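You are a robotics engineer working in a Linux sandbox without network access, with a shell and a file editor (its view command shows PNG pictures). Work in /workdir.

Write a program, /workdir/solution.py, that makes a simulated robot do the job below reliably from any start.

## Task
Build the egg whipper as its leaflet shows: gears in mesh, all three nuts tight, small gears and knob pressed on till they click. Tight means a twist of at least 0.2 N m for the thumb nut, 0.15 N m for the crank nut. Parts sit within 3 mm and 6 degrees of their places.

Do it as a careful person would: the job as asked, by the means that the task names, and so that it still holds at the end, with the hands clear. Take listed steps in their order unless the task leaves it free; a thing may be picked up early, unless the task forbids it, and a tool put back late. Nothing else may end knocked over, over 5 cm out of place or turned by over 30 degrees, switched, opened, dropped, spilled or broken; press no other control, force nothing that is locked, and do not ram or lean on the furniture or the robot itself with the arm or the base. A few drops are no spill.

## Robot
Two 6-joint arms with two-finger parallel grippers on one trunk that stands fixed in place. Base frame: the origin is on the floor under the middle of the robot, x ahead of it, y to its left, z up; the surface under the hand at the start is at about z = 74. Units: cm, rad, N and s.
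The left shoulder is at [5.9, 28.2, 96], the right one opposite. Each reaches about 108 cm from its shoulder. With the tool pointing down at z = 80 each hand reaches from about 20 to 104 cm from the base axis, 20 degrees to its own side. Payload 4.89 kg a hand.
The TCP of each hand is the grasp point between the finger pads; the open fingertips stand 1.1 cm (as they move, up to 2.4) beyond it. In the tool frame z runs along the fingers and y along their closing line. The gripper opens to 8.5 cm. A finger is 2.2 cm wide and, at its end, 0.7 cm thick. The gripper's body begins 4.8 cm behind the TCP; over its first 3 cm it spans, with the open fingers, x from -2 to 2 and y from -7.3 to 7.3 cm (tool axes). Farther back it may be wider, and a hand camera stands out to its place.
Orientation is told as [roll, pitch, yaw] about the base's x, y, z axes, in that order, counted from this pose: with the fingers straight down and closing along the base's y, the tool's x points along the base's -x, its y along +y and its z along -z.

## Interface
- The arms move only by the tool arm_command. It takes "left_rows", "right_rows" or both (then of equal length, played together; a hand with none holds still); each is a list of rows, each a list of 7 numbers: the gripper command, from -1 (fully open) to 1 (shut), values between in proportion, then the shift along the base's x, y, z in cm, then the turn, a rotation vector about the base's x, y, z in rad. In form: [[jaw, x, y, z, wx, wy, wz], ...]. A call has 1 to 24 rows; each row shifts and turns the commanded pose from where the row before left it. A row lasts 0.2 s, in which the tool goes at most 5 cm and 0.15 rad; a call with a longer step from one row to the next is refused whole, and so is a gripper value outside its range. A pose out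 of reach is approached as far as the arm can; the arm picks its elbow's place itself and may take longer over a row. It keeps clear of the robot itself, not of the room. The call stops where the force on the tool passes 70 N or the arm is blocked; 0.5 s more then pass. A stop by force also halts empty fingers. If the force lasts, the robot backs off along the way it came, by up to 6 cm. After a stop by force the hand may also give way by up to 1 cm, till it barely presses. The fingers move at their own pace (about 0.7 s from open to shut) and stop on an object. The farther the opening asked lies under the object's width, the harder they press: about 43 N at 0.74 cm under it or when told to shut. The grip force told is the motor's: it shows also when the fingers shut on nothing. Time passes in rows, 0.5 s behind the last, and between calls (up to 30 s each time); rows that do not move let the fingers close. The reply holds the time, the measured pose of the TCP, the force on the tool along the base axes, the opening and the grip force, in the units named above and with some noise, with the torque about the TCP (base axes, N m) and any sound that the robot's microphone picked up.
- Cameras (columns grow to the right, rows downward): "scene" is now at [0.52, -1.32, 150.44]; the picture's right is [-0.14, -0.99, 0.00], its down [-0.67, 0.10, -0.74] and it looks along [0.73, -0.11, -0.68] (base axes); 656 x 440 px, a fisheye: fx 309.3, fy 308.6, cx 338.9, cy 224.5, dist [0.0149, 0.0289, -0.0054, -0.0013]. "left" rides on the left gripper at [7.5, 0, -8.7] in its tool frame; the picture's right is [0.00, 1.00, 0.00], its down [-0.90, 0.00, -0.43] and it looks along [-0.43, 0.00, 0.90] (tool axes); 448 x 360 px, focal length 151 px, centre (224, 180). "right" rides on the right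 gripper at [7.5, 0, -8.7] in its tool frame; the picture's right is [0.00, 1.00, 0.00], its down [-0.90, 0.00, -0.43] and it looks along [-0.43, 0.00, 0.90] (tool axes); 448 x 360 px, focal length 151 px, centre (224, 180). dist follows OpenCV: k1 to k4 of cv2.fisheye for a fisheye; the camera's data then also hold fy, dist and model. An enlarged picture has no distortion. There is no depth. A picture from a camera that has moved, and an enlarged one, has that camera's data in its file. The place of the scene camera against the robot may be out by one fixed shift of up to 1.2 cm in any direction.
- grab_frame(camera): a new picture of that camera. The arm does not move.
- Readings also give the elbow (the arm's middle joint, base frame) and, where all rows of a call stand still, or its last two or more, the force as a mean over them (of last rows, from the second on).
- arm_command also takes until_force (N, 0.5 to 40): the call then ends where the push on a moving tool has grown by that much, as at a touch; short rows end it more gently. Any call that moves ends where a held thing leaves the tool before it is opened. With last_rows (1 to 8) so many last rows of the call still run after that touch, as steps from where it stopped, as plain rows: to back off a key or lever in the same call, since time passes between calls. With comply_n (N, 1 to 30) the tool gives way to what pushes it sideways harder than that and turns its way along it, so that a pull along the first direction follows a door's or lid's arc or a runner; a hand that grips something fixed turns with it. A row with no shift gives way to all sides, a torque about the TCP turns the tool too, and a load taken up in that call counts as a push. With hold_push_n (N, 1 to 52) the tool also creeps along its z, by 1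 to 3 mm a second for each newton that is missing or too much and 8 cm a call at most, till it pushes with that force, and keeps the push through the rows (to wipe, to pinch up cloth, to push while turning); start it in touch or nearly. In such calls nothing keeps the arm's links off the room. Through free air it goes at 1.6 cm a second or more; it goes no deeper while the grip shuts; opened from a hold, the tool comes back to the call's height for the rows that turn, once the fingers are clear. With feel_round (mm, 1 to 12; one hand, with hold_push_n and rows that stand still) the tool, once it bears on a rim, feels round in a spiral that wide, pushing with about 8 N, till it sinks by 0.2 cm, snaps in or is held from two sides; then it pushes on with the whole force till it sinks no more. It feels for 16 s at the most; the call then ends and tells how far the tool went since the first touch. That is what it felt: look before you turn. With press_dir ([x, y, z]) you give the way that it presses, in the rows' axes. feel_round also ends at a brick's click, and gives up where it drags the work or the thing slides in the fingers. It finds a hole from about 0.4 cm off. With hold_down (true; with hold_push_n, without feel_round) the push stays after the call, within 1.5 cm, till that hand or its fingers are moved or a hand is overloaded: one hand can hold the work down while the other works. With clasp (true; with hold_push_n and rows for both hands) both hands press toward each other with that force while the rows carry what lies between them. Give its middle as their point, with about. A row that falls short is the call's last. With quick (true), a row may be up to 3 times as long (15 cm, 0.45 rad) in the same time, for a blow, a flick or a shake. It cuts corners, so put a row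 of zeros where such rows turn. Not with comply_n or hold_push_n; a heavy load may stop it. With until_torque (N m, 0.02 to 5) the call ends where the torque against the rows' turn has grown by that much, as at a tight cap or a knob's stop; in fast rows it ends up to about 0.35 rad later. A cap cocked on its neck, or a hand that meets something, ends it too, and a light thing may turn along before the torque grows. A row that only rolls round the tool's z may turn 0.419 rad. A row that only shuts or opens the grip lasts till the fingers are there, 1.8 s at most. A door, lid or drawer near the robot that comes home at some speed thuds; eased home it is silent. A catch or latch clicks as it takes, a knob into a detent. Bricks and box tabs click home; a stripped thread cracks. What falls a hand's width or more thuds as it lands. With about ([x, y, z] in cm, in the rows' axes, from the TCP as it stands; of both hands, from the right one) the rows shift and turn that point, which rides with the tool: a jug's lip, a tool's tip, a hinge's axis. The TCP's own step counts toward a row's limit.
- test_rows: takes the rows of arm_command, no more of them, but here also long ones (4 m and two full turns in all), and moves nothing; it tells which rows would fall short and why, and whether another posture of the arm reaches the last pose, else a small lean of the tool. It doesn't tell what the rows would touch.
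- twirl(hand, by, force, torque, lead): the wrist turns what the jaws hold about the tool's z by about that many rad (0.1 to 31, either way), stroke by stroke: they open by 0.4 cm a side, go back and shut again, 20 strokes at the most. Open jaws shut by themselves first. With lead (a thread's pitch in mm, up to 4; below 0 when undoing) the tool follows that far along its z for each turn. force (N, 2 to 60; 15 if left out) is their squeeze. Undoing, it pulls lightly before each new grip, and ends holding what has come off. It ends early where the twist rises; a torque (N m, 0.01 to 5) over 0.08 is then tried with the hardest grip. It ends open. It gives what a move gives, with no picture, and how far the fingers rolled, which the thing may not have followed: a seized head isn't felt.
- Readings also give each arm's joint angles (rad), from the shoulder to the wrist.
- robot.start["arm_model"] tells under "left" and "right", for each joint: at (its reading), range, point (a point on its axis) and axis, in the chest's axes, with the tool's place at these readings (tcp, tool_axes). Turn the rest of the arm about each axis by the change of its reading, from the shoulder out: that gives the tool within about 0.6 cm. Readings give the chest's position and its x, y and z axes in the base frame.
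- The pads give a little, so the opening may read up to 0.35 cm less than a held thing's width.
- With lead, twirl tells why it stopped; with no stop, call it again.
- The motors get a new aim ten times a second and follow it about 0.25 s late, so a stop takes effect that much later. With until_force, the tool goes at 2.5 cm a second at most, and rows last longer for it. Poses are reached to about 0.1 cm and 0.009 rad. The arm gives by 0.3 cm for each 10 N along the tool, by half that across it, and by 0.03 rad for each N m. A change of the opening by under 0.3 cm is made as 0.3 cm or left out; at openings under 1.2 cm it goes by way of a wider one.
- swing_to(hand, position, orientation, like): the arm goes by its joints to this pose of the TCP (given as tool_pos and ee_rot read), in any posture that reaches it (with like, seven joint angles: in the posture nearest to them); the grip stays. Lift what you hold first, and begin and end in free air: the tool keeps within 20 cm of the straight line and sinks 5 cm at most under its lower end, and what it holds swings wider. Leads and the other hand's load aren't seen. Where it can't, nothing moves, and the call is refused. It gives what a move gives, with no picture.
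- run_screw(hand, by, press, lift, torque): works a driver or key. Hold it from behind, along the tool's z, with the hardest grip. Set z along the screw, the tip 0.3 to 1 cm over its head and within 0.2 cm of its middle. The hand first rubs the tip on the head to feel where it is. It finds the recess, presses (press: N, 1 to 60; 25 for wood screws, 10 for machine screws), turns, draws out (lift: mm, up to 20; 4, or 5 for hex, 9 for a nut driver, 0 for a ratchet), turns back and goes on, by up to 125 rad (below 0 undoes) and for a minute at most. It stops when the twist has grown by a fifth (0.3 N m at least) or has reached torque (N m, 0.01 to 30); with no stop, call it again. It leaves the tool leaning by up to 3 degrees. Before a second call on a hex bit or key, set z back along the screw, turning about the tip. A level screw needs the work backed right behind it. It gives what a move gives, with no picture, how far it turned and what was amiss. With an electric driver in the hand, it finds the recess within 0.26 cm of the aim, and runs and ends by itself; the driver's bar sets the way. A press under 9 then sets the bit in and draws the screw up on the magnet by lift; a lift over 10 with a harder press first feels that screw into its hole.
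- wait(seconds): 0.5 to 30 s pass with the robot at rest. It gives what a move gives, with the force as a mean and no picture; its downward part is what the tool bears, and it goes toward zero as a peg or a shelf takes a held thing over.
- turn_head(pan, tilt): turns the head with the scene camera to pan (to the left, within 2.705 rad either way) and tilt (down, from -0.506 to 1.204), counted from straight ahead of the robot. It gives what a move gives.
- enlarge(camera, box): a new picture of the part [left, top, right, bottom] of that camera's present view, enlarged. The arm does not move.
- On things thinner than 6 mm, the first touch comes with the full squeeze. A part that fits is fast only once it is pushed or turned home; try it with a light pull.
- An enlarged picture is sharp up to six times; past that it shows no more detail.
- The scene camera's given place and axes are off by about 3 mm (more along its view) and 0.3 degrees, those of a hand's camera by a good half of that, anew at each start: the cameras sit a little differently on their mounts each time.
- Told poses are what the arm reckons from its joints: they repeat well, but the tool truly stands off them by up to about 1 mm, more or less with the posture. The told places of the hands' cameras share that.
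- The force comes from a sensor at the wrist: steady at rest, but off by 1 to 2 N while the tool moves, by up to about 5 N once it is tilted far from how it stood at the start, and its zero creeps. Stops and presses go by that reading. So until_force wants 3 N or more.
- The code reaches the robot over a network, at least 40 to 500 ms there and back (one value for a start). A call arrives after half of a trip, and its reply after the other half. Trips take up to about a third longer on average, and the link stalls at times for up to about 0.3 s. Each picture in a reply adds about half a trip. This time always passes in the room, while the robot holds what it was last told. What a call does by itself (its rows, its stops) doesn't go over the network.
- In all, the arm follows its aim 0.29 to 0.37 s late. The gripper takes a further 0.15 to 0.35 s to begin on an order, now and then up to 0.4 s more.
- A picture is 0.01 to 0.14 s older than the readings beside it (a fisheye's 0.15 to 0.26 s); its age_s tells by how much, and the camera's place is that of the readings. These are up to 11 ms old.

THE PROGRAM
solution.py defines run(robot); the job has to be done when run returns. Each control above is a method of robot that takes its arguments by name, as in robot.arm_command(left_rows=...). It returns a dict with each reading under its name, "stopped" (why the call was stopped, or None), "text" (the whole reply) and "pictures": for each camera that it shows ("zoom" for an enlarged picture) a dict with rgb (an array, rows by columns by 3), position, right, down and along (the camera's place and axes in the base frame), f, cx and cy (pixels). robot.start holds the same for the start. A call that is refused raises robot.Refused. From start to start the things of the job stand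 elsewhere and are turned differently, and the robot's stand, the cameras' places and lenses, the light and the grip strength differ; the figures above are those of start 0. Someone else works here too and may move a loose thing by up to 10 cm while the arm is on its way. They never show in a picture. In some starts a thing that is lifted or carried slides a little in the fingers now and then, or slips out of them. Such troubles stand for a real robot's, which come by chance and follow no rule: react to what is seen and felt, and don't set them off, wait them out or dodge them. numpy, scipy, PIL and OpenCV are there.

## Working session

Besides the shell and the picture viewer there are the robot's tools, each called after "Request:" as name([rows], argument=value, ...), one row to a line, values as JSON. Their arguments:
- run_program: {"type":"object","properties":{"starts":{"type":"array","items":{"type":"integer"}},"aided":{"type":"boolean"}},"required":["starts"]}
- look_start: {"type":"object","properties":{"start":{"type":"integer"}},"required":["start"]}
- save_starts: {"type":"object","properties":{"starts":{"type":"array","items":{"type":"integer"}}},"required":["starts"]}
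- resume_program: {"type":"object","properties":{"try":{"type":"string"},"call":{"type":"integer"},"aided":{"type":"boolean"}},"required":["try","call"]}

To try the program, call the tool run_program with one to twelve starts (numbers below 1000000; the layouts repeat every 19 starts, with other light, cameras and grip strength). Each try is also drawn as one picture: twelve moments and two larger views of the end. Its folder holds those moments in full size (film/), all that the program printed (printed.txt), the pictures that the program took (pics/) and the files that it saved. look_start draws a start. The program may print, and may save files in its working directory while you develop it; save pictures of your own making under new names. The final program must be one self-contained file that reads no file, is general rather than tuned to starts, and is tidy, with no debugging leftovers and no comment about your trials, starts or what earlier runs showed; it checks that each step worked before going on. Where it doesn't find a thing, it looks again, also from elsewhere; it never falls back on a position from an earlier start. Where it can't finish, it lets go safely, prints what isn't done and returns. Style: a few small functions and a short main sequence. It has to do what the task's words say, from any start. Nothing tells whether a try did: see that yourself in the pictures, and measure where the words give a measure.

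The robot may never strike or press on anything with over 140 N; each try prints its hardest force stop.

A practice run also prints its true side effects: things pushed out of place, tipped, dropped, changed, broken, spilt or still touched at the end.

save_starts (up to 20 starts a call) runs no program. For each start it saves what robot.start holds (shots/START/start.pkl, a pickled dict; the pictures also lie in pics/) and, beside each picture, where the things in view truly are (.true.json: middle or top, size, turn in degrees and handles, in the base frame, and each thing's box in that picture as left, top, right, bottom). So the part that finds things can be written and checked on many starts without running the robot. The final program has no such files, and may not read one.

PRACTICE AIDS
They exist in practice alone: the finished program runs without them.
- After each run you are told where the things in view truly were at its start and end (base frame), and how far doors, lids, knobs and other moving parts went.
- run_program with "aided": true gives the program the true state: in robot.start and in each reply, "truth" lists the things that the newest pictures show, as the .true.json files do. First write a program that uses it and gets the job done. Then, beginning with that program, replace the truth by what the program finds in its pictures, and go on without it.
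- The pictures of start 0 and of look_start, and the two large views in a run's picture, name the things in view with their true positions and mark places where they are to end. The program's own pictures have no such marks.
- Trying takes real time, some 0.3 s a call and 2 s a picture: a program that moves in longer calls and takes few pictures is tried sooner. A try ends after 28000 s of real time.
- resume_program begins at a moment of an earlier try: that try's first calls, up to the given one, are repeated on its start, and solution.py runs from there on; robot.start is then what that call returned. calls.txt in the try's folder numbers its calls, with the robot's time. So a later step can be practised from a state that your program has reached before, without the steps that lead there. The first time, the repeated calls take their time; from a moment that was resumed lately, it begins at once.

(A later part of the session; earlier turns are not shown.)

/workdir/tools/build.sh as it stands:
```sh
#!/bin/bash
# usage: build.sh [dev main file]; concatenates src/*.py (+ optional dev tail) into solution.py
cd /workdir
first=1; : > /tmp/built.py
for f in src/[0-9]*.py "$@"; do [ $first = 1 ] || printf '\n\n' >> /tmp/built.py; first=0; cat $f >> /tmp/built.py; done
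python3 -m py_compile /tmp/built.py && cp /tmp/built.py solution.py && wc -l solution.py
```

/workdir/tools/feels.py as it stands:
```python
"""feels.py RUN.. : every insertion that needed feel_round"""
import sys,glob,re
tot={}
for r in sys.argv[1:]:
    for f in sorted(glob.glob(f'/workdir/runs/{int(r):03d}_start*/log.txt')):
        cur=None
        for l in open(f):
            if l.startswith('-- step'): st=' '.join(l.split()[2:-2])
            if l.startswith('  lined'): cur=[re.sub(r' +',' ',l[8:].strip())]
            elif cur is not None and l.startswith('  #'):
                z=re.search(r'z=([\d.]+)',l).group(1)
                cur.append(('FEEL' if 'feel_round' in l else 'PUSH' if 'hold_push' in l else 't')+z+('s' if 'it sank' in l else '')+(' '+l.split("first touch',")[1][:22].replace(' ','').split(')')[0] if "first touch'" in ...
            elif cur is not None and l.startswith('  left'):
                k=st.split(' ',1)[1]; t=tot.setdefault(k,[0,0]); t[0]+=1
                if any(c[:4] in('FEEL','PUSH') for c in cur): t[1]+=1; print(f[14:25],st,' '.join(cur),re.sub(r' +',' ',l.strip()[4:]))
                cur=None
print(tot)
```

View /workdir/runs/024_start17/film.png

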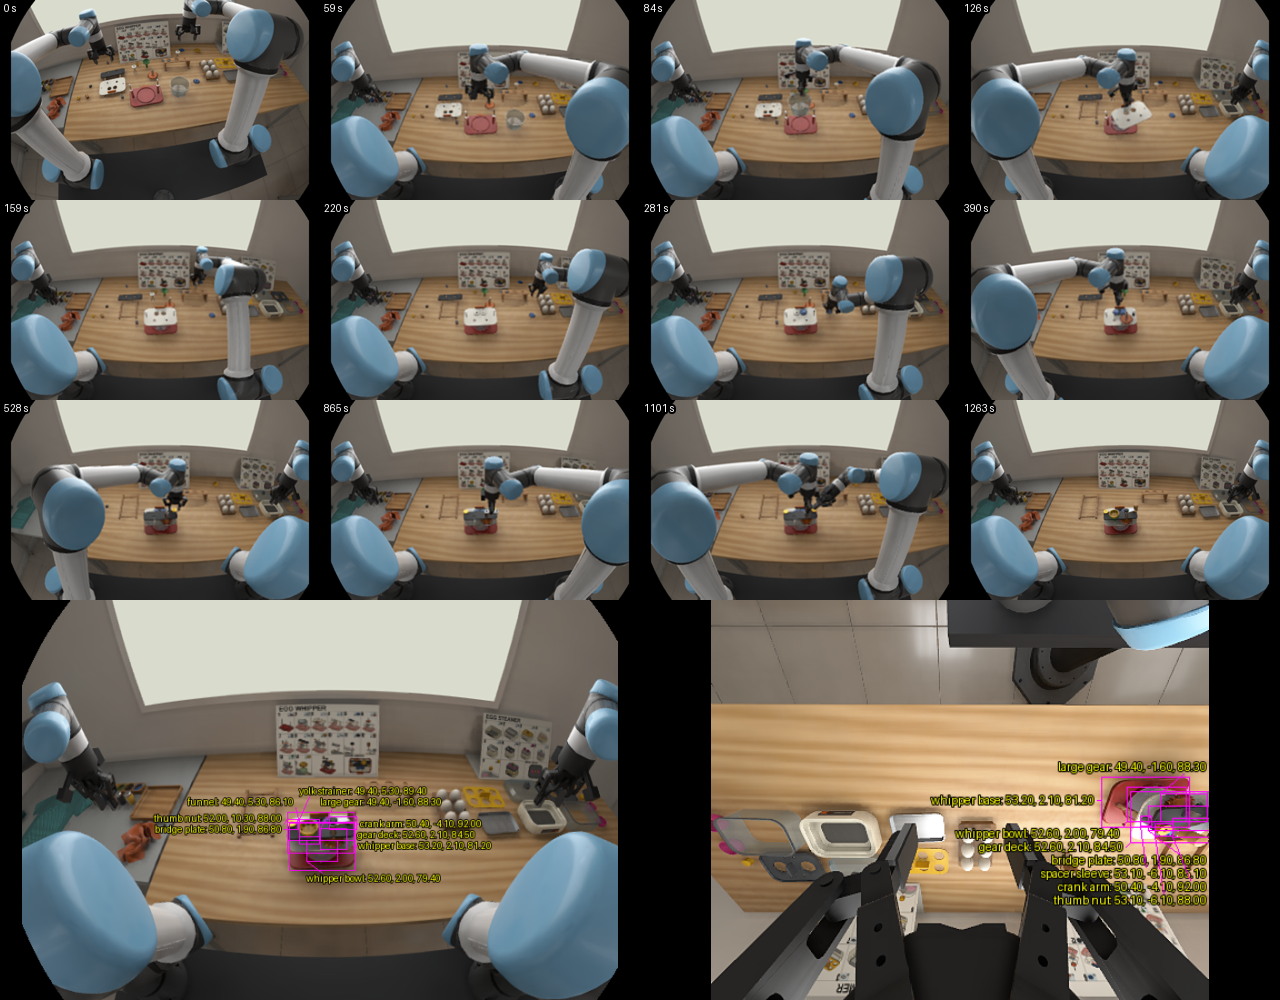

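```bash
cd /workdir && OMP_NUM_THREADS=1 python3 tools/dry.py 0 5 15 2>&1 | cut -c1-220; tools/build.sh tools/dev.py; grep -h END runs/024_start*/log.txt
```

```text
0 cpu13 rows1078 r l r r r r r l l l l l l l l39 relay(knob 56,34->37,33 up) l r r
5 cpu16 rows1198 r l r r r r r l l l l relay(thumb nut 95,14->40,9 up) l l r l l39 relay(knob 63,30->47,22 up) l r r
15 cpu18 rows1228 r l r r r r relay(small gear 100,-42->54,-38 up) r r l l l l l l l r relay(knob 84,-2->46,-15 lying) r39 relay(knob 46,-15->37,5 up) l r r
1666 solution.py
END cpu 48 real 1412
END cpu 48 real 1320
END cpu 80 real 1074
END cpu 59 real 1545
END cpu 51 real 1415
END cpu 46 real 1426
END cpu 58 real 1388
END cpu 48 real 1467
```

Request:
run_program(starts=[38,39,40,42,43,44,45,47,48,50,52,54], aided=true)

```text
start 38: the program ran to its end; ended at 1651 s after 912 calls; force stops 0; side effects: none; picture: runs/025_start38/film.png
truly, at the start (base frame, cm): whipper base middle [50.4, -4.6, 81.2], turned 104.0 degrees; whipper bowl middle [57.3, -26.9, 77.8], turned -71.0 degrees; gear deck middle [47.9, 19.6, 76.2], turned -4.0 degrees; bridge plate middle [70.0, 17.7, 75.8], turned -100.0 degrees; beater middle [85.8, -41.4, 78.2], turned 165.0 degrees; beater middle [63.9, -39.7, 78.2], turned 174.0 degrees; large gear middle [71.4, -10.2, 78.5], turned 31.0 degrees; spacer sleeve middle [60.8, 35.2, 75.3], turned -49.0 degrees; spacer sleeve middle [45.0, 30.0, 75.3], turned -47.0 degrees; crank arm middle [71.3, 1.0, 75.2], turned -61.0 degrees; funnel middle [95.5, -29.4, 77.3], turned -68.0 degrees; yolk strainer middle [82.7, -34.4, 74.9], turned 80.0 degrees; small gear middle [38.3, -26.9, 74.8], turned -76.0 degrees; small gear middle [42.5, -35.0, 74.8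], turned 21.0 degrees; thumb nut middle [79.0, 27.5, 74.8], turned -52.0 degrees; thumb nut middle [42.2, 40.8, 74.8], turned 52.0 degrees
truly, at the end (base frame, cm): whipper base middle [50.4, -4.6, 81.2], turned 104.0 degrees; whipper bowl middle [49.8, -4.7, 79.4], turned -57.0 degrees; gear deck middle [49.7, -4.7, 84.5], turned 104.0 degrees; bridge plate middle [48.0, -5.2, 86.8], turned 104.0 degrees; beater middle [52.1, -6.3, 81.5], turned 163.0 degrees; large gear middle [47.2, -9.0, 88.3], turned 28.0 degrees; spacer sleeve middle [47.9, 3.2, 85.1], turned -55.0 degrees; spacer sleeve middle [51.7, -12.7, 85.1], turned -48.0 degrees; crank arm middle [48.5, -11.5, 91.5], turned -62.0 degrees; funnel middle [95.5, -29.4, 77.3], turned -68.0 degrees; yolk strainer middle [82.7, -34.4, 74.9], turned 80.0 degrees; thumb nut middle [47.9, 3.2, 88.0], turned -91.0 degrees; thumb nut middle [51.7, -12.7, 88.0], turned 17.0 degrees; crank nut middle [86.3, 76.6, 74.8], turned 177.0 degrees; crank knob middle [55.4, 35.1, 75.2], turned 147.0 degrees; white egg middle [58.1, -55.4, 77.6], turned 0.0 degrees
Trouble: the left arm stopped: stopped in row 7 (left hand): the held thing left the tool; the commanded pose is now the measured one.
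Trouble: the crank nut cannot be found.
Trouble: the crank nut cannot be found.
Trouble: the crank nut cannot be found.
Trouble: the crank nut cannot be found.
Trouble: the crank nut has moved.
Not mounted: crank nut, knob, funnel, strainer.

start 39: the program ran to its end; ended at 1355 s after 554 calls; force stops 0; side effects: none; picture: runs/025_start39/film.png
truly, at the start (base frame, cm): whipper base middle [52.9, -2.2, 81.2], turned 73.0 degrees; whipper bowl middle [62.7, -34.3, 77.8], turned 94.0 degrees; gear deck middle [77.1, 41.5, 75.2], turned -29.0 degrees; bridge plate middle [74.7, 18.4, 75.8], turned -91.0 degrees; beater middle [60.0, -18.4, 78.2], turned 110.0 degrees; beater middle [85.0, -24.7, 78.2], turned 165.0 degrees; large gear middle [74.6, -2.4, 78.5], turned 92.0 degrees; spacer sleeve middle [36.2, 6.3, 75.3], turned 83.0 degrees; spacer sleeve middle [38.8, 22.8, 75.3], turned -74.0 degrees; crank arm middle [88.3, 19.6, 75.2], turned 170.0 degrees; funnel middle [88.9, -40.5, 77.3], turned -63.0 degrees; yolk strainer middle [90.2, -52.4, 74.9], turned 96.0 degrees; small gear middle [51.5, -23.5, 74.8], turned -7.0 degrees; small gear middle [69.2, -15.0, 74.8], turned -176.0 degrees; thumb nut middle [58.4, 30.8, 74.8], turned -15.0 degrees; thumb nut middle [45.5, 23.9, 74.8], turned -144.0 degrees
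truly, at the end (base frame, cm): whipper base middle [52.8, -2.2, 81.2], turned 73.0 degrees; whipper bowl middle [52.1, -2.0, 79.4], turned 96.0 degrees; gear deck middle [52.2, -1.9, 84.5], turned 73.0 degrees; bridge plate middle [50.5, -1.4, 86.8], turned 73.0 degrees; beater middle [53.5, -4.6, 81.5], turned -27.0 degrees; beater middle [54.7, -0.5, 81.5], turned -16.0 degrees; large gear middle [47.9, -4.3, 88.3], turned -124.0 degrees; spacer sleeve middle [49.8, -9.8, 85.1], turned -84.0 degrees; crank arm middle [50.0, -5.9, 92.0], turned -37.0 degrees; funnel middle [50.5, 2.2, 86.1], turned 74.0 degrees; yolk strainer middle [50.5, 2.2, 89.4], turned 69.0 degrees; small gear middle [53.5, -4.6, 85.4], turned -120.0 degrees; small gear middle [54.7, -0.5, 85.4], turned -11.0 degrees; thumb nut middle [49.8, -9.8, 88.0], turned -43.0 degrees; thumb nut middle [54.7, 5.9, 88.0], turned -174.0 degrees; crank nut middle [47.9, -4.3, 92.5], turned -107.0 degrees
Trouble: the right arm stopped: stopped in row 8 (right hand): the held thing left the tool; the commanded pose is now the measured one.
Trouble: the crank nut has moved.
Trouble: the strainer does not go in.
The egg whipper is built.

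start 40: the program ran to its end; ended at 1238 s after 537 calls; force stops 0; side effects: none; picture: runs/025_start40/film.png
truly, at the start (base frame, cm): whipper base middle [59.2, -5.1, 81.2], turned 177.0 degrees; whipper bowl middle [53.8, -23.7, 77.8], turned -7.0 degrees; gear deck middle [54.5, 18.8, 76.6], turned 9.0 degrees; bridge plate middle [79.0, 16.6, 75.8], turned -85.0 degrees; beater middle [88.6, -5.6, 78.2], turned 70.0 degrees; beater middle [68.6, -25.9, 78.2], turned -19.0 degrees; large gear middle [78.8, -11.5, 78.5], turned -114.0 degrees; spacer sleeve middle [63.9, 29.8, 75.3], turned -134.0 degrees; spacer sleeve middle [83.8, 35.4, 75.3], turned -48.0 degrees; crank arm middle [92.1, 26.9, 75.2], turned -12.0 degrees; funnel middle [97.8, -31.1, 77.3], turned -42.0 degrees; yolk strainer middle [103.8, -40.8, 74.9], turned -92.0 degrees; small gear middle [66.3, -40.3, 74.8], turned 34.0 degrees; small gear middle [54.5, -37.4, 74.8], turned 67.0 degrees; thumb nut middle [90.4, 41.0, 74.8], turned -25.0 degrees; crank nut middle [83.5, -2.8, 74.8], turned 91.0 degrees
truly, at the end (base frame, cm): whipper base middle [59.3, -5.2, 81.2], turned 176.0 degrees; whipper bowl middle [59.2, -5.8, 79.4], turned -17.0 degrees; gear deck middle [59.3, -5.7, 84.5], turned 176.0 degrees; bridge plate middle [59.1, -7.6, 86.8], turned 176.0 degrees; beater middle [57.3, -3.6, 81.5], turned -96.0 degrees; beater middle [61.5, -3.8, 81.5], turned 163.0 degrees; large gear middle [62.5, -9.4, 88.3], turned -73.0 degrees; spacer sleeve middle [51.1, -5.2, 85.1], turned -137.0 degrees; spacer sleeve middle [67.5, -6.3, 85.1], turned -43.0 degrees; crank arm middle [65.0, -8.6, 92.0], turned 16.0 degrees; funnel middle [55.6, -8.4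, 86.1], turned -78.0 degrees; yolk strainer middle [55.6, -8.4, 89.4], turned -97.0 degrees; small gear middle [57.3, -3.6, 85.4], turned -114.0 degrees; small gear middle [61.5, -3.8, 85.4], turned -111.0 degrees; thumb nut middle [51.1, -5.2, 88.0], turned 62.0 degrees; thumb nut middle [67.4, -6.3, 88.0], turned -49.0 degrees
The egg whipper is built.

start 42: the program ran to its end; ended at 1205 s after 493 calls; force stops 0; side effects: none; picture: runs/025_start42/film.png
truly, at the start (base frame, cm): whipper base middle [51.7, 1.6, 81.2], turned 148.0 degrees; whipper bowl middle [55.6, -21.2, 77.8], turned -82.0 degrees; gear deck middle [50.2, 26.1, 76.6], turned -26.0 degrees; bridge plate middle [69.6, 23.8, 75.8], turned -93.0 degrees; beater middle [88.0, -27.4, 78.2], turned 46.0 degrees; beater middle [62.8, -35.6, 78.2], turned -136.0 degrees; large gear middle [76.7, -6.4, 78.5], turned 121.0 degrees; spacer sleeve middle [86.2, 33.8, 75.3], turned 54.0 degrees; spacer sleeve middle [79.2, 23.2, 75.3], turned 44.0 degrees; crank arm middle [74.7, 4.4, 75.2], turned 180.0 degrees; funnel middle [72.4, -33.7, 80.1], turned -93.0 degrees; yolk strainer middle [82.8, -38.5, 74.9], turned -166.0 degrees; small gear middle [38.7, -24.7, 74.8], turned 24.0 degrees; small gear middle [91.0, -41.3, 74.8], turned -74.0 degrees; thumb nut middle [80.6, 43.8, 74.8], turned 143.0 degrees; thumb nut middle [62.8, 42.2, 74.8], turned -177.0 degrees
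truly, at the end (base frame, cm): whipper base middle [51.7, 1.6, 81.2], turned 148.0 degrees; whipper bowl middle [51.3, 1.1, 79.4], turned -23.0 degrees; gear deck middle [51.3, 1.2, 84.5], turned 148.0 degrees; bridge plate middle [50.3, -0.4, 86.8], turned 148.0 degrees; beater middle [54.2, 1.7, 81.5], turned -58.0 degrees; beater middle [50.5, 3.9, 81.5], turned -55.0 degrees; large gear middle [52.4, -3.6, 88.3], turned -100.0 degrees; spacer sleeve middle [58.3, -3.3, 85.1], turned 48.0 degrees; spacer sleeve middle [44.4, 5.5, 85.1], turned 39.0 degrees; crank arm middle [55.0, -4.2, 92.0], turned -13.0 degrees; funnel middle [46.8, 0.5, 86.1], turned -48.0 degrees; yolk strainer middle [46.9, 0.4, 89.4], turned -157.0 degrees; small gear middle [54.2, 1.7, 85.4], turned -78.0 degrees; small gear middle [50.5, 3.9, 85.4], turned 36.0 degrees; thumb nut middle [44.4, 5.5, 88.0], turned 115.0 degrees; thumb nut middle [58.3, -3.3, 88.0], turned 153.0 degrees
Trouble: the left arm stopped: stopped in row 4 (left hand): the held thing left the tool; the commanded pose is now the measured one.
The egg whipper is built.

start 43: the program ran to its end; ended at 443 s after 268 calls; force stops 0; side effects: none; picture: runs/025_start43/film.png
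truly, at the start (base frame, cm): whipper base middle [46.1, -10.5, 81.2], turned -3.0 degrees; whipper bowl middle [62.4, -38.3, 77.8], turned -67.0 degrees; gear deck middle [62.5, 11.2, 76.6], turned -97.0 degrees; bridge plate middle [75.5, 9.7, 75.8], turned -97.0 degrees; beater middle [73.9, -51.7, 78.2], turned -155.0 degrees; beater middle [63.0, -25.8, 78.2], turned -67.0 degrees; large gear middle [81.1, -20.8, 78.5], turned -163.0 degrees; spacer sleeve middle [51.5, 28.5, 75.3], turned 60.0 degrees; spacer sleeve middle [75.8, 30.3, 75.3], turned 144.0 degrees; crank arm middle [67.3, -14.6, 75.2], turned 141.0 degrees; funnel middle [77.4, -43.1, 80.1], turned -88.0 degrees; yolk strainer middle [87.6, -52.1, 74.9], turned 121.0 degrees; small gear middle [54.9, -52.2, 74.8], turned 164.0 degrees; small gear middle [52.0, -24.4, 74.8], turned 57.0 degrees; thumb nut middle [95.8, 13.7, 74.8], turned -114.0 degrees; thumb nut middle [49.3, 3.0, 74.8], turned -175.0 degrees
truly, at the end (base frame, cm): 
Trouble: the right arm stopped: stopped in row 12 (right hand): the held thing left the tool; the commanded pose is now the measured one.
Trouble: the right arm stopped: stopped in row 4 (right hand): the held thing left the tool; the commanded pose is now the measured one.
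Trouble: the small gear has moved.
Trouble: the small gear has moved.
Trouble: the small gear has moved.
Trouble: the small gear has moved.
Trouble: the right arm finds no clear way.
Not mounted: small gear, small gear, large gear, sleeve, sleeve, bridge, thumb nut, thumb nut, crank, crank nut, knob, funnel, strainer.

start 44: the program ran to its end; ended at 1129 s after 481 calls; force stops 0; side effects: none; picture: runs/025_start44/film.png
truly, at the start (base frame, cm): whipper base middle [68.1, -5.3, 81.2], turned -96.0 degrees; whipper bowl middle [65.6, -25.0, 77.8], turned -90.0 degrees; gear deck middle [55.5, 17.4, 76.1], turned -12.0 degrees; bridge plate middle [81.5, 20.3, 75.8], turned -90.0 degrees; beater middle [88.2, -45.8, 78.2], turned 54.0 degrees; beater middle [70.0, -42.2, 78.2], turned -156.0 degrees; large gear middle [87.1, -11.6, 78.5], turned 44.0 degrees; spacer sleeve middle [79.7, 35.0, 75.3], turned 26.0 degrees; spacer sleeve middle [61.2, 38.6, 75.3], turned 101.0 degrees; crank arm middle [85.0, 4.2, 75.2], turned 100.0 degrees; funnel middle [83.5, -36.7, 80.1], turned -106.0 degrees; yolk strainer middle [104.9, -46.2, 74.9], turned -63.0 degrees; small gear middle [45.8, -31.1, 74.8], turned -163.0 degrees; small gear middle [96.8, -37.4, 74.8], turned 75.0 degrees; thumb nut middle [42.0, 29.9, 74.8], turned 18.0 degrees; thumb nut middle [60.1, 30.9, 74.8], turned 78.0 degrees
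truly, at the end (base frame, cm): whipper base middle [68.1, -5.3, 81.2], turned -96.0 degrees; whipper bowl middle [68.7, -5.4, 79.4], turned -78.0 degrees; gear deck middle [68.8, -5.4, 84.5], turned -96.0 degrees; bridge plate middle [70.5, -5.5, 86.8], turned -96.0 degrees; beater middle [66.5, -7.2, 81.5], turned -116.0 degrees; large gear middle [72.5, -2.2, 88.3], turned -48.0 degrees; spacer sleeve middle [67.8, -13.5, 85.1], turned 33.0 degrees; spacer sleeve middle [69.6, 2.8, 85.1], turned 102.0 degrees; crank arm middle [74.5, -0.4, 92.0], turned 40.0 degrees; funnel middle [83.5, -36.7, 80.1], turned -106.0 degrees; yolk strainer middle [104.9, -46.2, 74.9], turned -63.0 degrees; small gear middle [67.0, -3.1, 85.4], turned 6.0 degrees; small gear middle [66.5, -7.2, 85.4], turned -99.0 degrees; thumb nut middle [67.9, -13.5, 88.0], turned -14.0 degrees; thumb nut middle [69.6, 2.8, 88.0], turned 54.0 degrees; crank nut middle [72.5, -2.2, 92.5], turned -128.0 degrees
Trouble: the crank nut does not get tight.
Trouble: the crank nut has moved.
Trouble: the crank nut has moved.
Trouble: the crank nut has moved.
Trouble: the crank nut has moved.
Trouble: the crank nut has moved.
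Not mounted: crank nut, knob, funnel, strainer.

start 45: the program ran to its end; ended at 758 s after 516 calls; force stops 0; side effects: none; picture: runs/025_start45/film.png
truly, at the start (base frame, cm): whipper base middle [52.5, -5.0, 81.2], turned -172.0 degrees; whipper bowl middle [46.7, -23.9, 77.8], turned 18.0 degrees; gear deck middle [38.1, 23.9, 76.0], turned 78.0 degrees; bridge plate middle [64.7, 21.3, 75.8], turned -96.0 degrees; beater middle [83.6, -30.7, 78.2], turned 99.0 degrees; beater middle [37.0, -37.6, 78.2], turned -140.0 degrees; large gear middle [73.6, -9.2, 78.5], turned 13.0 degrees; spacer sleeve middle [47.1, 38.1, 75.3], turned -176.0 degrees; spacer sleeve middle [71.9, 32.7, 75.3], turned -27.0 degrees; crank arm middle [67.1, 3.2, 75.2], turned 82.0 degrees; funnel middle [79.7, -48.6, 77.3], turned 151.0 degrees; yolk strainer middle [93.6, -43.3, 74.9], turned -134.0 degrees; small gear middle [64.2, -24.3, 74.8], turned -6.0 degrees; small gear middle [61.9, -41.4, 74.8], turned 144.0 degrees; thumb nut middle [79.4, 29.4, 74.8], turned -37.0 degrees; thumb nut middle [46.0, 46.4, 74.8], turned -1.0 degrees
truly, at the end (base frame, cm): whipper base middle [52.5, -5.0, 81.2], turned -172.0 degrees; whipper bowl middle [52.4, -5.6, 79.4], turned 1.0 degrees; gear deck middle [52.6, -5.6, 84.5], turned -172.0 degrees; bridge plate middle [64.7, 21.3, 75.8], turned -96.0 degrees; beater middle [84.9, -29.4, 75.5], turned 74.0 degrees; beater middle [54.4, -3.3, 81.6], turned -129.0 degrees; large gear middle [73.6, -9.2, 78.5], turned 13.0 degrees; spacer sleeve middle [47.1, 38.1, 75.3], turned -176.0 degrees; spacer sleeve middle [71.9, 32.7, 75.3], turned -27.0 degrees; crank arm middle [67.1, 3.2, 75.2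], turned 82.0 degrees; funnel middle [79.7, -48.6, 77.3], turned 151.0 degrees; yolk strainer middle [93.6, -43.3, 74.9], turned -134.0 degrees; small gear middle [64.2, -24.3, 74.8], turned -6.0 degrees; small gear middle [61.9, -41.4, 74.8], turned 144.0 degrees; thumb nut middle [79.4, 29.4, 74.8], turned -37.0 degrees; thumb nut middle [46.0, 46.4, 74.8], turned -1.0 degrees
Trouble: the right arm stopped: stopped in row 7 (right hand): the held thing left the tool; the commanded pose is now the measured one.
Trouble: the beater has moved.
Trouble: the beater cannot be gripped where it lies.
Trouble: the right arm stopped: stopped in row 4 (right hand): the held thing left the tool; the commanded pose is now the measured one.
Trouble: the beater cannot be gripped where it lies.
Trouble: the beater has moved.
Trouble: the beater has moved.
Trouble: the beater cannot be gripped where it lies.
Trouble: the beater has moved.
Trouble: the beater cannot be gripped where it lies.
Not mounted: beater, small gear, small gear, large gear, sleeve, sleeve, bridge, thumb nut, thumb nut, crank, crank nut, knob, funnel, strainer.

start 47: the program ran to its end; ended at 1258 s after 481 calls; force stops 0; side effects: none; picture: runs/025_start47/film.png
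truly, at the start (base frame, cm): whipper base middle [59.4, -4.1, 81.2], turned -94.0 degrees; whipper bowl middle [46.4, -24.0, 77.8], turned -99.0 degrees; gear deck middle [43.1, 35.4, 75.2], turned 91.0 degrees; bridge plate middle [75.5, 20.8, 75.8], turned -84.0 degrees; beater middle [58.3, -24.4, 78.2], turned 122.0 degrees; beater middle [86.8, -42.7, 78.2], turned -118.0 degrees; large gear middle [75.1, -4.5, 78.5], turned -104.0 degrees; spacer sleeve middle [67.1, 38.3, 75.3], turned 139.0 degrees; spacer sleeve middle [41.4, 2.3, 75.3], turned -105.0 degrees; crank arm middle [76.3, 5.2, 75.2], turned -161.0 degrees; funnel middle [63.0, -32.3, 77.3], turned -100.0 degrees; yolk strainer middle [79.0, -48.6, 74.9], turned -90.0 degrees; small gear middle [42.0, -36.1, 74.8], turned -105.0 degrees; small gear middle [94.7, -34.9, 74.8], turned 160.0 degrees; thumb nut middle [45.0, 22.4, 74.8], turned 167.0 degrees; thumb nut middle [61.8, 43.5, 74.8], turned 6.0 degrees
truly, at the end (base frame, cm): whipper base middle [59.5, -4.1, 81.2], turned -94.0 degrees; whipper bowl middle [60.0, -4.2, 79.4], turned -91.0 degrees; gear deck middle [60.1, -4.2, 84.5], turned -94.0 degrees; bridge plate middle [61.9, -4.2, 86.8], turned -94.0 degrees; beater middle [58.3, -1.9, 81.5], turned 99.0 degrees; beater middle [58.0, -6.1, 81.5], turned -37.0 degrees; large gear middle [63.8, -0.9, 88.3], turned -162.0 degrees; spacer sleeve middle [59.4, -12.3, 85.1], turned 143.0 degrees; spacer sleeve middle [60.7, 4.0, 85.1], turned -127.0 degrees; crank arm middle [63.1, 1.6, 92.0], turned 106.0 degrees; funnel middle [62.9, -7.9, 86.1], turned -42.0 degrees; yolk strainer middle [62.9, -7.9, 89.4], turned -85.0 degrees; small gear middle [58.3, -1.9, 85.4], turned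 -144.0 degrees; small gear middle [58.0, -6.1, 85.4], turned -143.0 degrees; thumb nut middle [60.7, 4.0, 88.0], turned 133.0 degrees; thumb nut middle [59.5, -12.3, 88.0], turned -31.0 degrees
The egg whipper is built.

start 48: the program ran to its end; ended at 825 s after 445 calls; force stops 0; side effects: none; picture: runs/025_start48/film.png
truly, at the start (base frame, cm): whipper base middle [63.8, -5.4, 81.2], turned -86.0 degrees; whipper bowl middle [45.1, -15.9, 77.8], turned 125.0 degrees; gear deck middle [67.0, 18.9, 76.6], turned -94.0 degrees; bridge plate middle [80.1, 18.0, 75.8], turned -94.0 degrees; beater middle [58.4, -20.7, 78.2], turned 60.0 degrees; beater middle [90.0, -34.1, 78.2], turned -100.0 degrees; large gear middle [81.1, -10.4, 78.5], turned 118.0 degrees; spacer sleeve middle [48.4, 16.5, 75.3], turned -46.0 degrees; spacer sleeve middle [55.5, 21.8, 75.3], turned 131.0 degrees; crank arm middle [83.2, 2.7, 75.2], turned -86.0 degrees; funnel middle [44.1, -37.9, 77.3], turned -175.0 degrees; yolk strainer middle [84.5, -50.4, 74.9], turned -68.0 degrees; small gear middle [59.6, -34.0, 74.8], turned -27.0 degrees; small gear middle [97.2, -46.0, 74.8], turned -21.0 degrees; thumb nut middle [88.8, 20.4, 74.8], turned 0.0 degrees; thumb nut middle [93.7, 29.0, 74.8], turned 63.0 degrees
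truly, at the end (base frame, cm): whipper base middle [63.8, -5.3, 81.2], turned -86.0 degrees; whipper bowl middle [64.5, -5.4, 79.4], turned 145.0 degrees; gear deck middle [64.5, -5.3, 84.5], turned -86.0 degrees; bridge plate middle [80.1, 18.0, 75.8], turned -94.0 degrees; beater middle [62.4, -3.4, 81.5], turned 45.0 degrees; beater middle [62.7, -7.5, 81.5], turned -99.0 degrees; large gear middle [86.1, -7.3, 77.2], turned 92.0 degrees; spacer sleeve middle [48.4, 16.5, 75.3], turned -46.0 degrees; spacer sleeve middle [55.5, 21.8, 75.3], turned 131.0 degrees; crank arm middle [83.2, 2.7, 75.2], turned -86.0 degrees; funnel middle [44.1, -37.9, 77.3], turned -175.0 degrees; yolk strainer middle [84.5, -50.4, 74.9], turned -68.0 degrees; small gear middle [62.4, -3.4, 85.3], turned -26.0 degrees; small gear middle [62.6, -7.5, 85.3], turned -42.0 degrees; thumb nut middle [88.8, 20.4, 74.8], turned 0.0 degrees; thumb nut middle [93.7, 29.0, 74.8], turned 63.0 degrees
Trouble: the large gear is not in the fingers.
Trouble: the large gear cannot be found.
Trouble: the large gear cannot be found.
Trouble: the large gear cannot be found.
Trouble: the large gear cannot be found.
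Trouble: the large gear cannot be found.
Not mounted: large gear, sleeve, sleeve, bridge, thumb nut, thumb nut, crank, crank nut, knob, funnel, strainer.

start 50: the program ran to its end; ended at 2134 s after 865 calls; force stops 0; side effects: none; picture: runs/025_start50/film.png
truly, at the start (base frame, cm): whipper base middle [48.5, -9.7, 81.2], turned -11.0 degrees; whipper bowl middle [59.7, -33.3, 77.8], turned -98.0 degrees; gear deck middle [47.8, 11.4, 76.6], turned 13.0 degrees; bridge plate middle [64.9, 11.8, 75.8], turned -94.0 degrees; beater middle [73.5, -31.3, 79.0], turned -88.0 degrees; beater middle [60.4, -46.7, 78.2], turned -164.0 degrees; large gear middle [66.6, -16.8, 78.5], turned 99.0 degrees; spacer sleeve middle [44.9, 25.6, 75.3], turned 147.0 degrees; spacer sleeve middle [68.4, 25.1, 75.3], turned 32.0 degrees; crank arm middle [74.7, -2.1, 75.2], turned 70.0 degrees; funnel middle [92.9, -46.0, 77.3], turned 175.0 degrees; yolk strainer middle [93.1, -36.4, 74.9], turned -135.0 degrees; small gear middle [36.3, -27.6, 74.8], turned -119.0 degrees; small gear middle [84.2, -36.3, 74.8], turned 48.0 degrees; thumb nut middle [70.4, 37.7, 74.8], turned -78.0 degrees; thumb nut middle [65.5, 36.8, 74.8], turned 91.0 degrees
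truly, at the end (base frame, cm): whipper base middle [48.5, -9.7, 81.2], turned -11.0 degrees; whipper bowl middle [59.7, -33.3, 77.8], turned -98.0 degrees; gear deck middle [47.8, 11.4, 76.6], turned 13.0 degrees; bridge plate middle [64.9, 11.8, 75.8], turned -94.0 degrees; beater middle [73.5, -31.3, 79.0], turned -88.0 degrees; beater middle [60.4, -46.7, 78.2], turned -164.0 degrees; large gear middle [66.6, -16.8, 78.5], turned 99.0 degrees; spacer sleeve middle [44.9, 25.6, 75.3], turned 147.0 degrees; spacer sleeve middle [68.4, 25.1, 75.3], turned 32.0 degrees; crank arm middle [74.7, -2.1, 75.2], turned 70.0 degrees; funnel middle [92.9, -46.0, 77.3], turned 175.0 degrees; yolk strainer middle [93.1, -36.4, 74.9], turned -135.0 degrees; small gear middle [36.3, -27.6, 74.8], turned -119.0 degrees; small gear middle [84.2, -36.3, 74.8], turned 48.0 degrees; thumb nut middle [70.4, 37.7, 74.8], turned -78.0 degrees; thumb nut middle [65.5, 36.8, 74.8], turned 91.0 degrees
Trouble: the base cannot be found.
Trouble: the base cannot be found.
Trouble: the base cannot be found.
Trouble: the base cannot be found.
Trouble: the base cannot be found.
Trouble: the base cannot be found.
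Not mounted: bowl, deck, beater, beater, small gear, small gear, large gear, sleeve, sleeve, bridge, thumb nut, thumb nut, crank, crank nut, knob, funnel, strainer.

start 52: the program ran to its end; ended at 1405 s after 666 calls; force stops 0; side effects: none; picture: runs/025_start52/film.png
truly, at the start (base frame, cm): whipper base middle [66.6, -2.3, 81.2], turned -89.0 degrees; whipper bowl middle [63.1, -30.4, 77.8], turned -84.0 degrees; gear deck middle [59.0, 41.6, 75.2], turned -21.0 degrees; bridge plate middle [75.2, 19.8, 75.8], turned -91.0 degrees; beater middle [85.3, -24.9, 78.2], turned -69.0 degrees; beater middle [103.0, -33.2, 78.2], turned 174.0 degrees; large gear middle [80.2, -12.1, 78.5], turned -86.0 degrees; spacer sleeve middle [46.4, 0.1, 75.3], turned -154.0 degrees; spacer sleeve middle [50.4, 12.2, 75.3], turned -8.0 degrees; crank arm middle [81.8, 5.6, 75.2], turned 6.0 degrees; funnel middle [77.5, -34.3, 80.1], turned -90.0 degrees; yolk strainer middle [86.9, -37.7, 74.9], turned 92.0 degrees; small gear middle [41.9, -20.9, 74.8], turned -178.0 degrees; small gear middle [45.7, -10.0, 74.8], turned 53.0 degrees; thumb nut middle [93.2, 31.7, 74.8], turned -59.0 degrees; thumb nut middle [71.0, 43.4, 74.8], turned 7.0 degrees
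truly, at the end (base frame, cm): whipper base middle [66.7, -2.3, 81.2], turned -89.0 degrees; whipper bowl middle [67.3, -2.4, 79.4], turned -65.0 degrees; gear deck middle [67.3, -2.3, 84.5], turned -89.0 degrees; bridge plate middle [69.1, -2.2, 86.8], turned -89.0 degrees; beater middle [65.2, -0.1, 81.5], turned -11.0 degrees; beater middle [65.4, -4.4, 81.5], turned 95.0 degrees; large gear middle [70.7, 1.3, 88.3], turned 16.0 degrees; spacer sleeve middle [67.2, 5.9, 85.1], turned -160.0 degrees; spacer sleeve middle [67.4, -10.5, 85.1], turned -5.0 degrees; crank arm middle [69.9, 3.8, 92.0], turned 108.0 degrees; funnel middle [70.4, -5.8, 86.1], turned -26.0 degrees; yolk strainer middle [70.4, -5.8, 89.4], turned 118.0 degrees; small gear middle [65.2, -0.1, 85.4], turned 82.0 degrees; small gear middle [65.4, -4.4, 85.4], turned 3.0 degrees; thumb nut middle [67.4, -10.5, 88.0], turned -87.0 degrees; thumb nut middle [67.2, 5.9, 88.0], turned -17.0 degrees
Trouble: the beater has moved.
Trouble: the beater has moved.
Trouble: the beater has moved.
Trouble: the right arm stopped: stopped in row 4 (right hand): the held thing left the tool; the commanded pose is now the measured one.
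The egg whipper is built.

start 54: the program ran to its end; ended at 1268 s after 479 calls; force stops 0; side effects: none; picture: runs/025_start54/film.png
truly, at the start (base frame, cm): whipper base middle [67.6, -6.0, 81.2], turned -87.0 degrees; whipper bowl middle [64.5, -29.6, 77.8], turned -96.0 degrees; gear deck middle [54.1, 13.7, 76.5], turned -178.0 degrees; bridge plate middle [74.5, 17.1, 75.8], turned -93.0 degrees; beater middle [53.4, -20.3, 78.2], turned 6.0 degrees; beater middle [42.2, -28.2, 78.2], turned -126.0 degrees; large gear middle [50.2, -10.8, 78.5], turned 17.0 degrees; spacer sleeve middle [83.8, 23.9, 75.3], turned -60.0 degrees; spacer sleeve middle [73.3, 43.9, 75.3], turned 133.0 degrees; crank arm middle [85.7, 2.4, 75.2], turned -105.0 degrees; funnel middle [91.1, -31.7, 77.3], turned 123.0 degrees; yolk strainer middle [91.8, -46.0, 74.9], turned 52.0 degrees; small gear middle [46.8, -41.8, 74.8], turned -15.0 degrees; small gear middle [61.7, -41.7, 74.8], turned 93.0 degrees; thumb nut middle [70.0, 31.7, 74.8], turned 159.0 degrees; thumb nut middle [85.9, 35.1, 74.8], turned 120.0 degrees
truly, at the end (base frame, cm): whipper base middle [67.6, -6.0, 81.2], turned -87.0 degrees; whipper bowl middle [68.2, -6.0, 79.4], turned -66.0 degrees; gear deck middle [68.3, -6.0, 84.5], turned -87.0 degrees; bridge plate middle [70.1, -5.8, 86.8], turned -87.0 degrees; beater middle [66.5, -8.2, 81.5], turned 129.0 degrees; beater middle [66.2, -3.9, 81.5], turned 74.0 degrees; large gear middle [71.5, -2.3, 88.3], turned -169.0 degrees; spacer sleeve middle [67.8, 2.2, 85.1], turned -57.0 degrees; spacer sleeve middle [68.6, -14.2, 85.1], turned 132.0 degrees; crank arm middle [70.6, 0.2, 92.0], turned 111.0 degrees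; funnel middle [71.4, -9.2, 86.1], turned 127.0 degrees; yolk strainer middle [71.5, -9.2, 89.4], turned 50.0 degrees; small gear middle [66.2, -3.9, 85.4], turned -173.0 degrees; small gear middle [66.5, -8.2, 85.4], turned -99.0 degrees; thumb nut middle [68.7, -14.1, 88.0], turned 133.0 degrees; thumb nut middle [67.8, 2.2, 88.0], turned 93.0 degrees
The egg whipper is built.
```

```bash
cd /workdir; ls; wc -l src/*
```

```text
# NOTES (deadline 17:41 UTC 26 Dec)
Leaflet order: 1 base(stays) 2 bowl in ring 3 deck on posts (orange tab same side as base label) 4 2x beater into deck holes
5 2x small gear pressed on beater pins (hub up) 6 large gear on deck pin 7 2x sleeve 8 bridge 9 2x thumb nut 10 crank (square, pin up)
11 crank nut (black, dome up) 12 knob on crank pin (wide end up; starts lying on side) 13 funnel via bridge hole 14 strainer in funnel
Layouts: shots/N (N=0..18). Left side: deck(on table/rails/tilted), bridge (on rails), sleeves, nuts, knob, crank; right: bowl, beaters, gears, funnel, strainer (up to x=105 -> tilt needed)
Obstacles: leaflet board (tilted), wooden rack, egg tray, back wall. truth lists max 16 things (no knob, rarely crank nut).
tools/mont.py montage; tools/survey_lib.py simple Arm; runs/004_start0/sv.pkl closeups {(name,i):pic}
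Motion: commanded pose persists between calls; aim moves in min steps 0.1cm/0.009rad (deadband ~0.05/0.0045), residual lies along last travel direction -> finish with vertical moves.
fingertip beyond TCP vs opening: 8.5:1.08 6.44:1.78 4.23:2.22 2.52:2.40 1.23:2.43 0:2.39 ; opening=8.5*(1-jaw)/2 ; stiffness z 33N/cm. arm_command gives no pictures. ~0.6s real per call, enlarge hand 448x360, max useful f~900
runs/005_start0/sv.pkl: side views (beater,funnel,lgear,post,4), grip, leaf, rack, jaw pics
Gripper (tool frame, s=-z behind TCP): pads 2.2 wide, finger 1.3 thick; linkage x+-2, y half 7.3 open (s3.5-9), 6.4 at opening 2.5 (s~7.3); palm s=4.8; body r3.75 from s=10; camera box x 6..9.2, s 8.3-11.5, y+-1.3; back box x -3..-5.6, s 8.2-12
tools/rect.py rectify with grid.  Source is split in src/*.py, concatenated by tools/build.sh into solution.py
## measured geometry (cm). W frame: x along posts, label/tab at -y
base: slab 10.5x7.2 (half) r3 top z1.2; ring ro6.02 ri~5.55 z~1.85; posts x=+-8.2 shoulder r.8 z9.2, post r.4 top z14.4 r.3 (thread from 13.2); label half 3x.6 y-7.8 z.66
deck: half 9.7x6.6 r3, thick~.5; post holes r.455; beater holes (+-2.1,-2) r1.54; funnel hole (3.5,3) r.85; pin (-3.55,3.41) h1.6 r.5 top r.32; tab half 3x.27 y-6.13 h2.0
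bridge: half 9.7x2.87 r1.2 centre y1.865 thick .8 (on rails z1.4); post holes r.5; shaft hole r.925; funnel hole r.85
sleeve r.9 (top .85) hole .455 h2.7; nut r1.4(top1.35) hole .42 h1.5; cnut 12-gon r1.25 h1.6 top r.8 (cyl to 1.1)
sgear body r1.62 z1.0, hub r.87 z1.6, hole .42, 12 teeth tip 2.38; lgear body r3.03 z1.6, hub r1.1 z2.2, 20 teeth tip 3.78 (teeth at 0 deg = square face normal), shaft r.8 to z7 (top r.68), square half .45 to 7.9, thread r.3 to 9.07 (top r.22)
crank: square hole half .49 at origin, bar x -1..6.45 half w .98 thick 1, pin x5.55 r.4 top z2.45 r.27. leaflet crank direction ~195deg in W
knob: r1.15 z0..1.6, r1.3 at 2.4, 1.15 at 3.1, top 3.35; hole at z=0 end. beater: collar r1.78 z6.5-7.3, boss r1.48, pin r.39 top 8.5, whisk r1.25 (in rack +0.8)
funnel rim r2.71/2.45 z5.5-6.6, stem r.7 to z4.2 (in rack +2.8); strainer rim r2.71/2.45 h1.8; bowl rim r6.25-6.32 z7.55
leaflet 42x30 board, top edge z~100.5, 14.5 behind foot; wall ~20 behind leaflet foot; rack top 20.3x5 z81.3 holes -5.85(r1.68),0(r1.68),+6.3(r1.02), feet 8.2x1.6 at +-9.15; eggs r2.2 top~81
cache
pics
runs
shots
solution.py
src
start0
tools
   26 src/00_head.py
  123 src/10_geometry.py
  188 src/20_parts.py
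  299 src/30_vision.py
  162 src/40_arm.py
  122 src/50_bench.py
  169 src/55_finding.py
  208 src/60_hands.py
  258 src/70_steps.py
 1555 total
```

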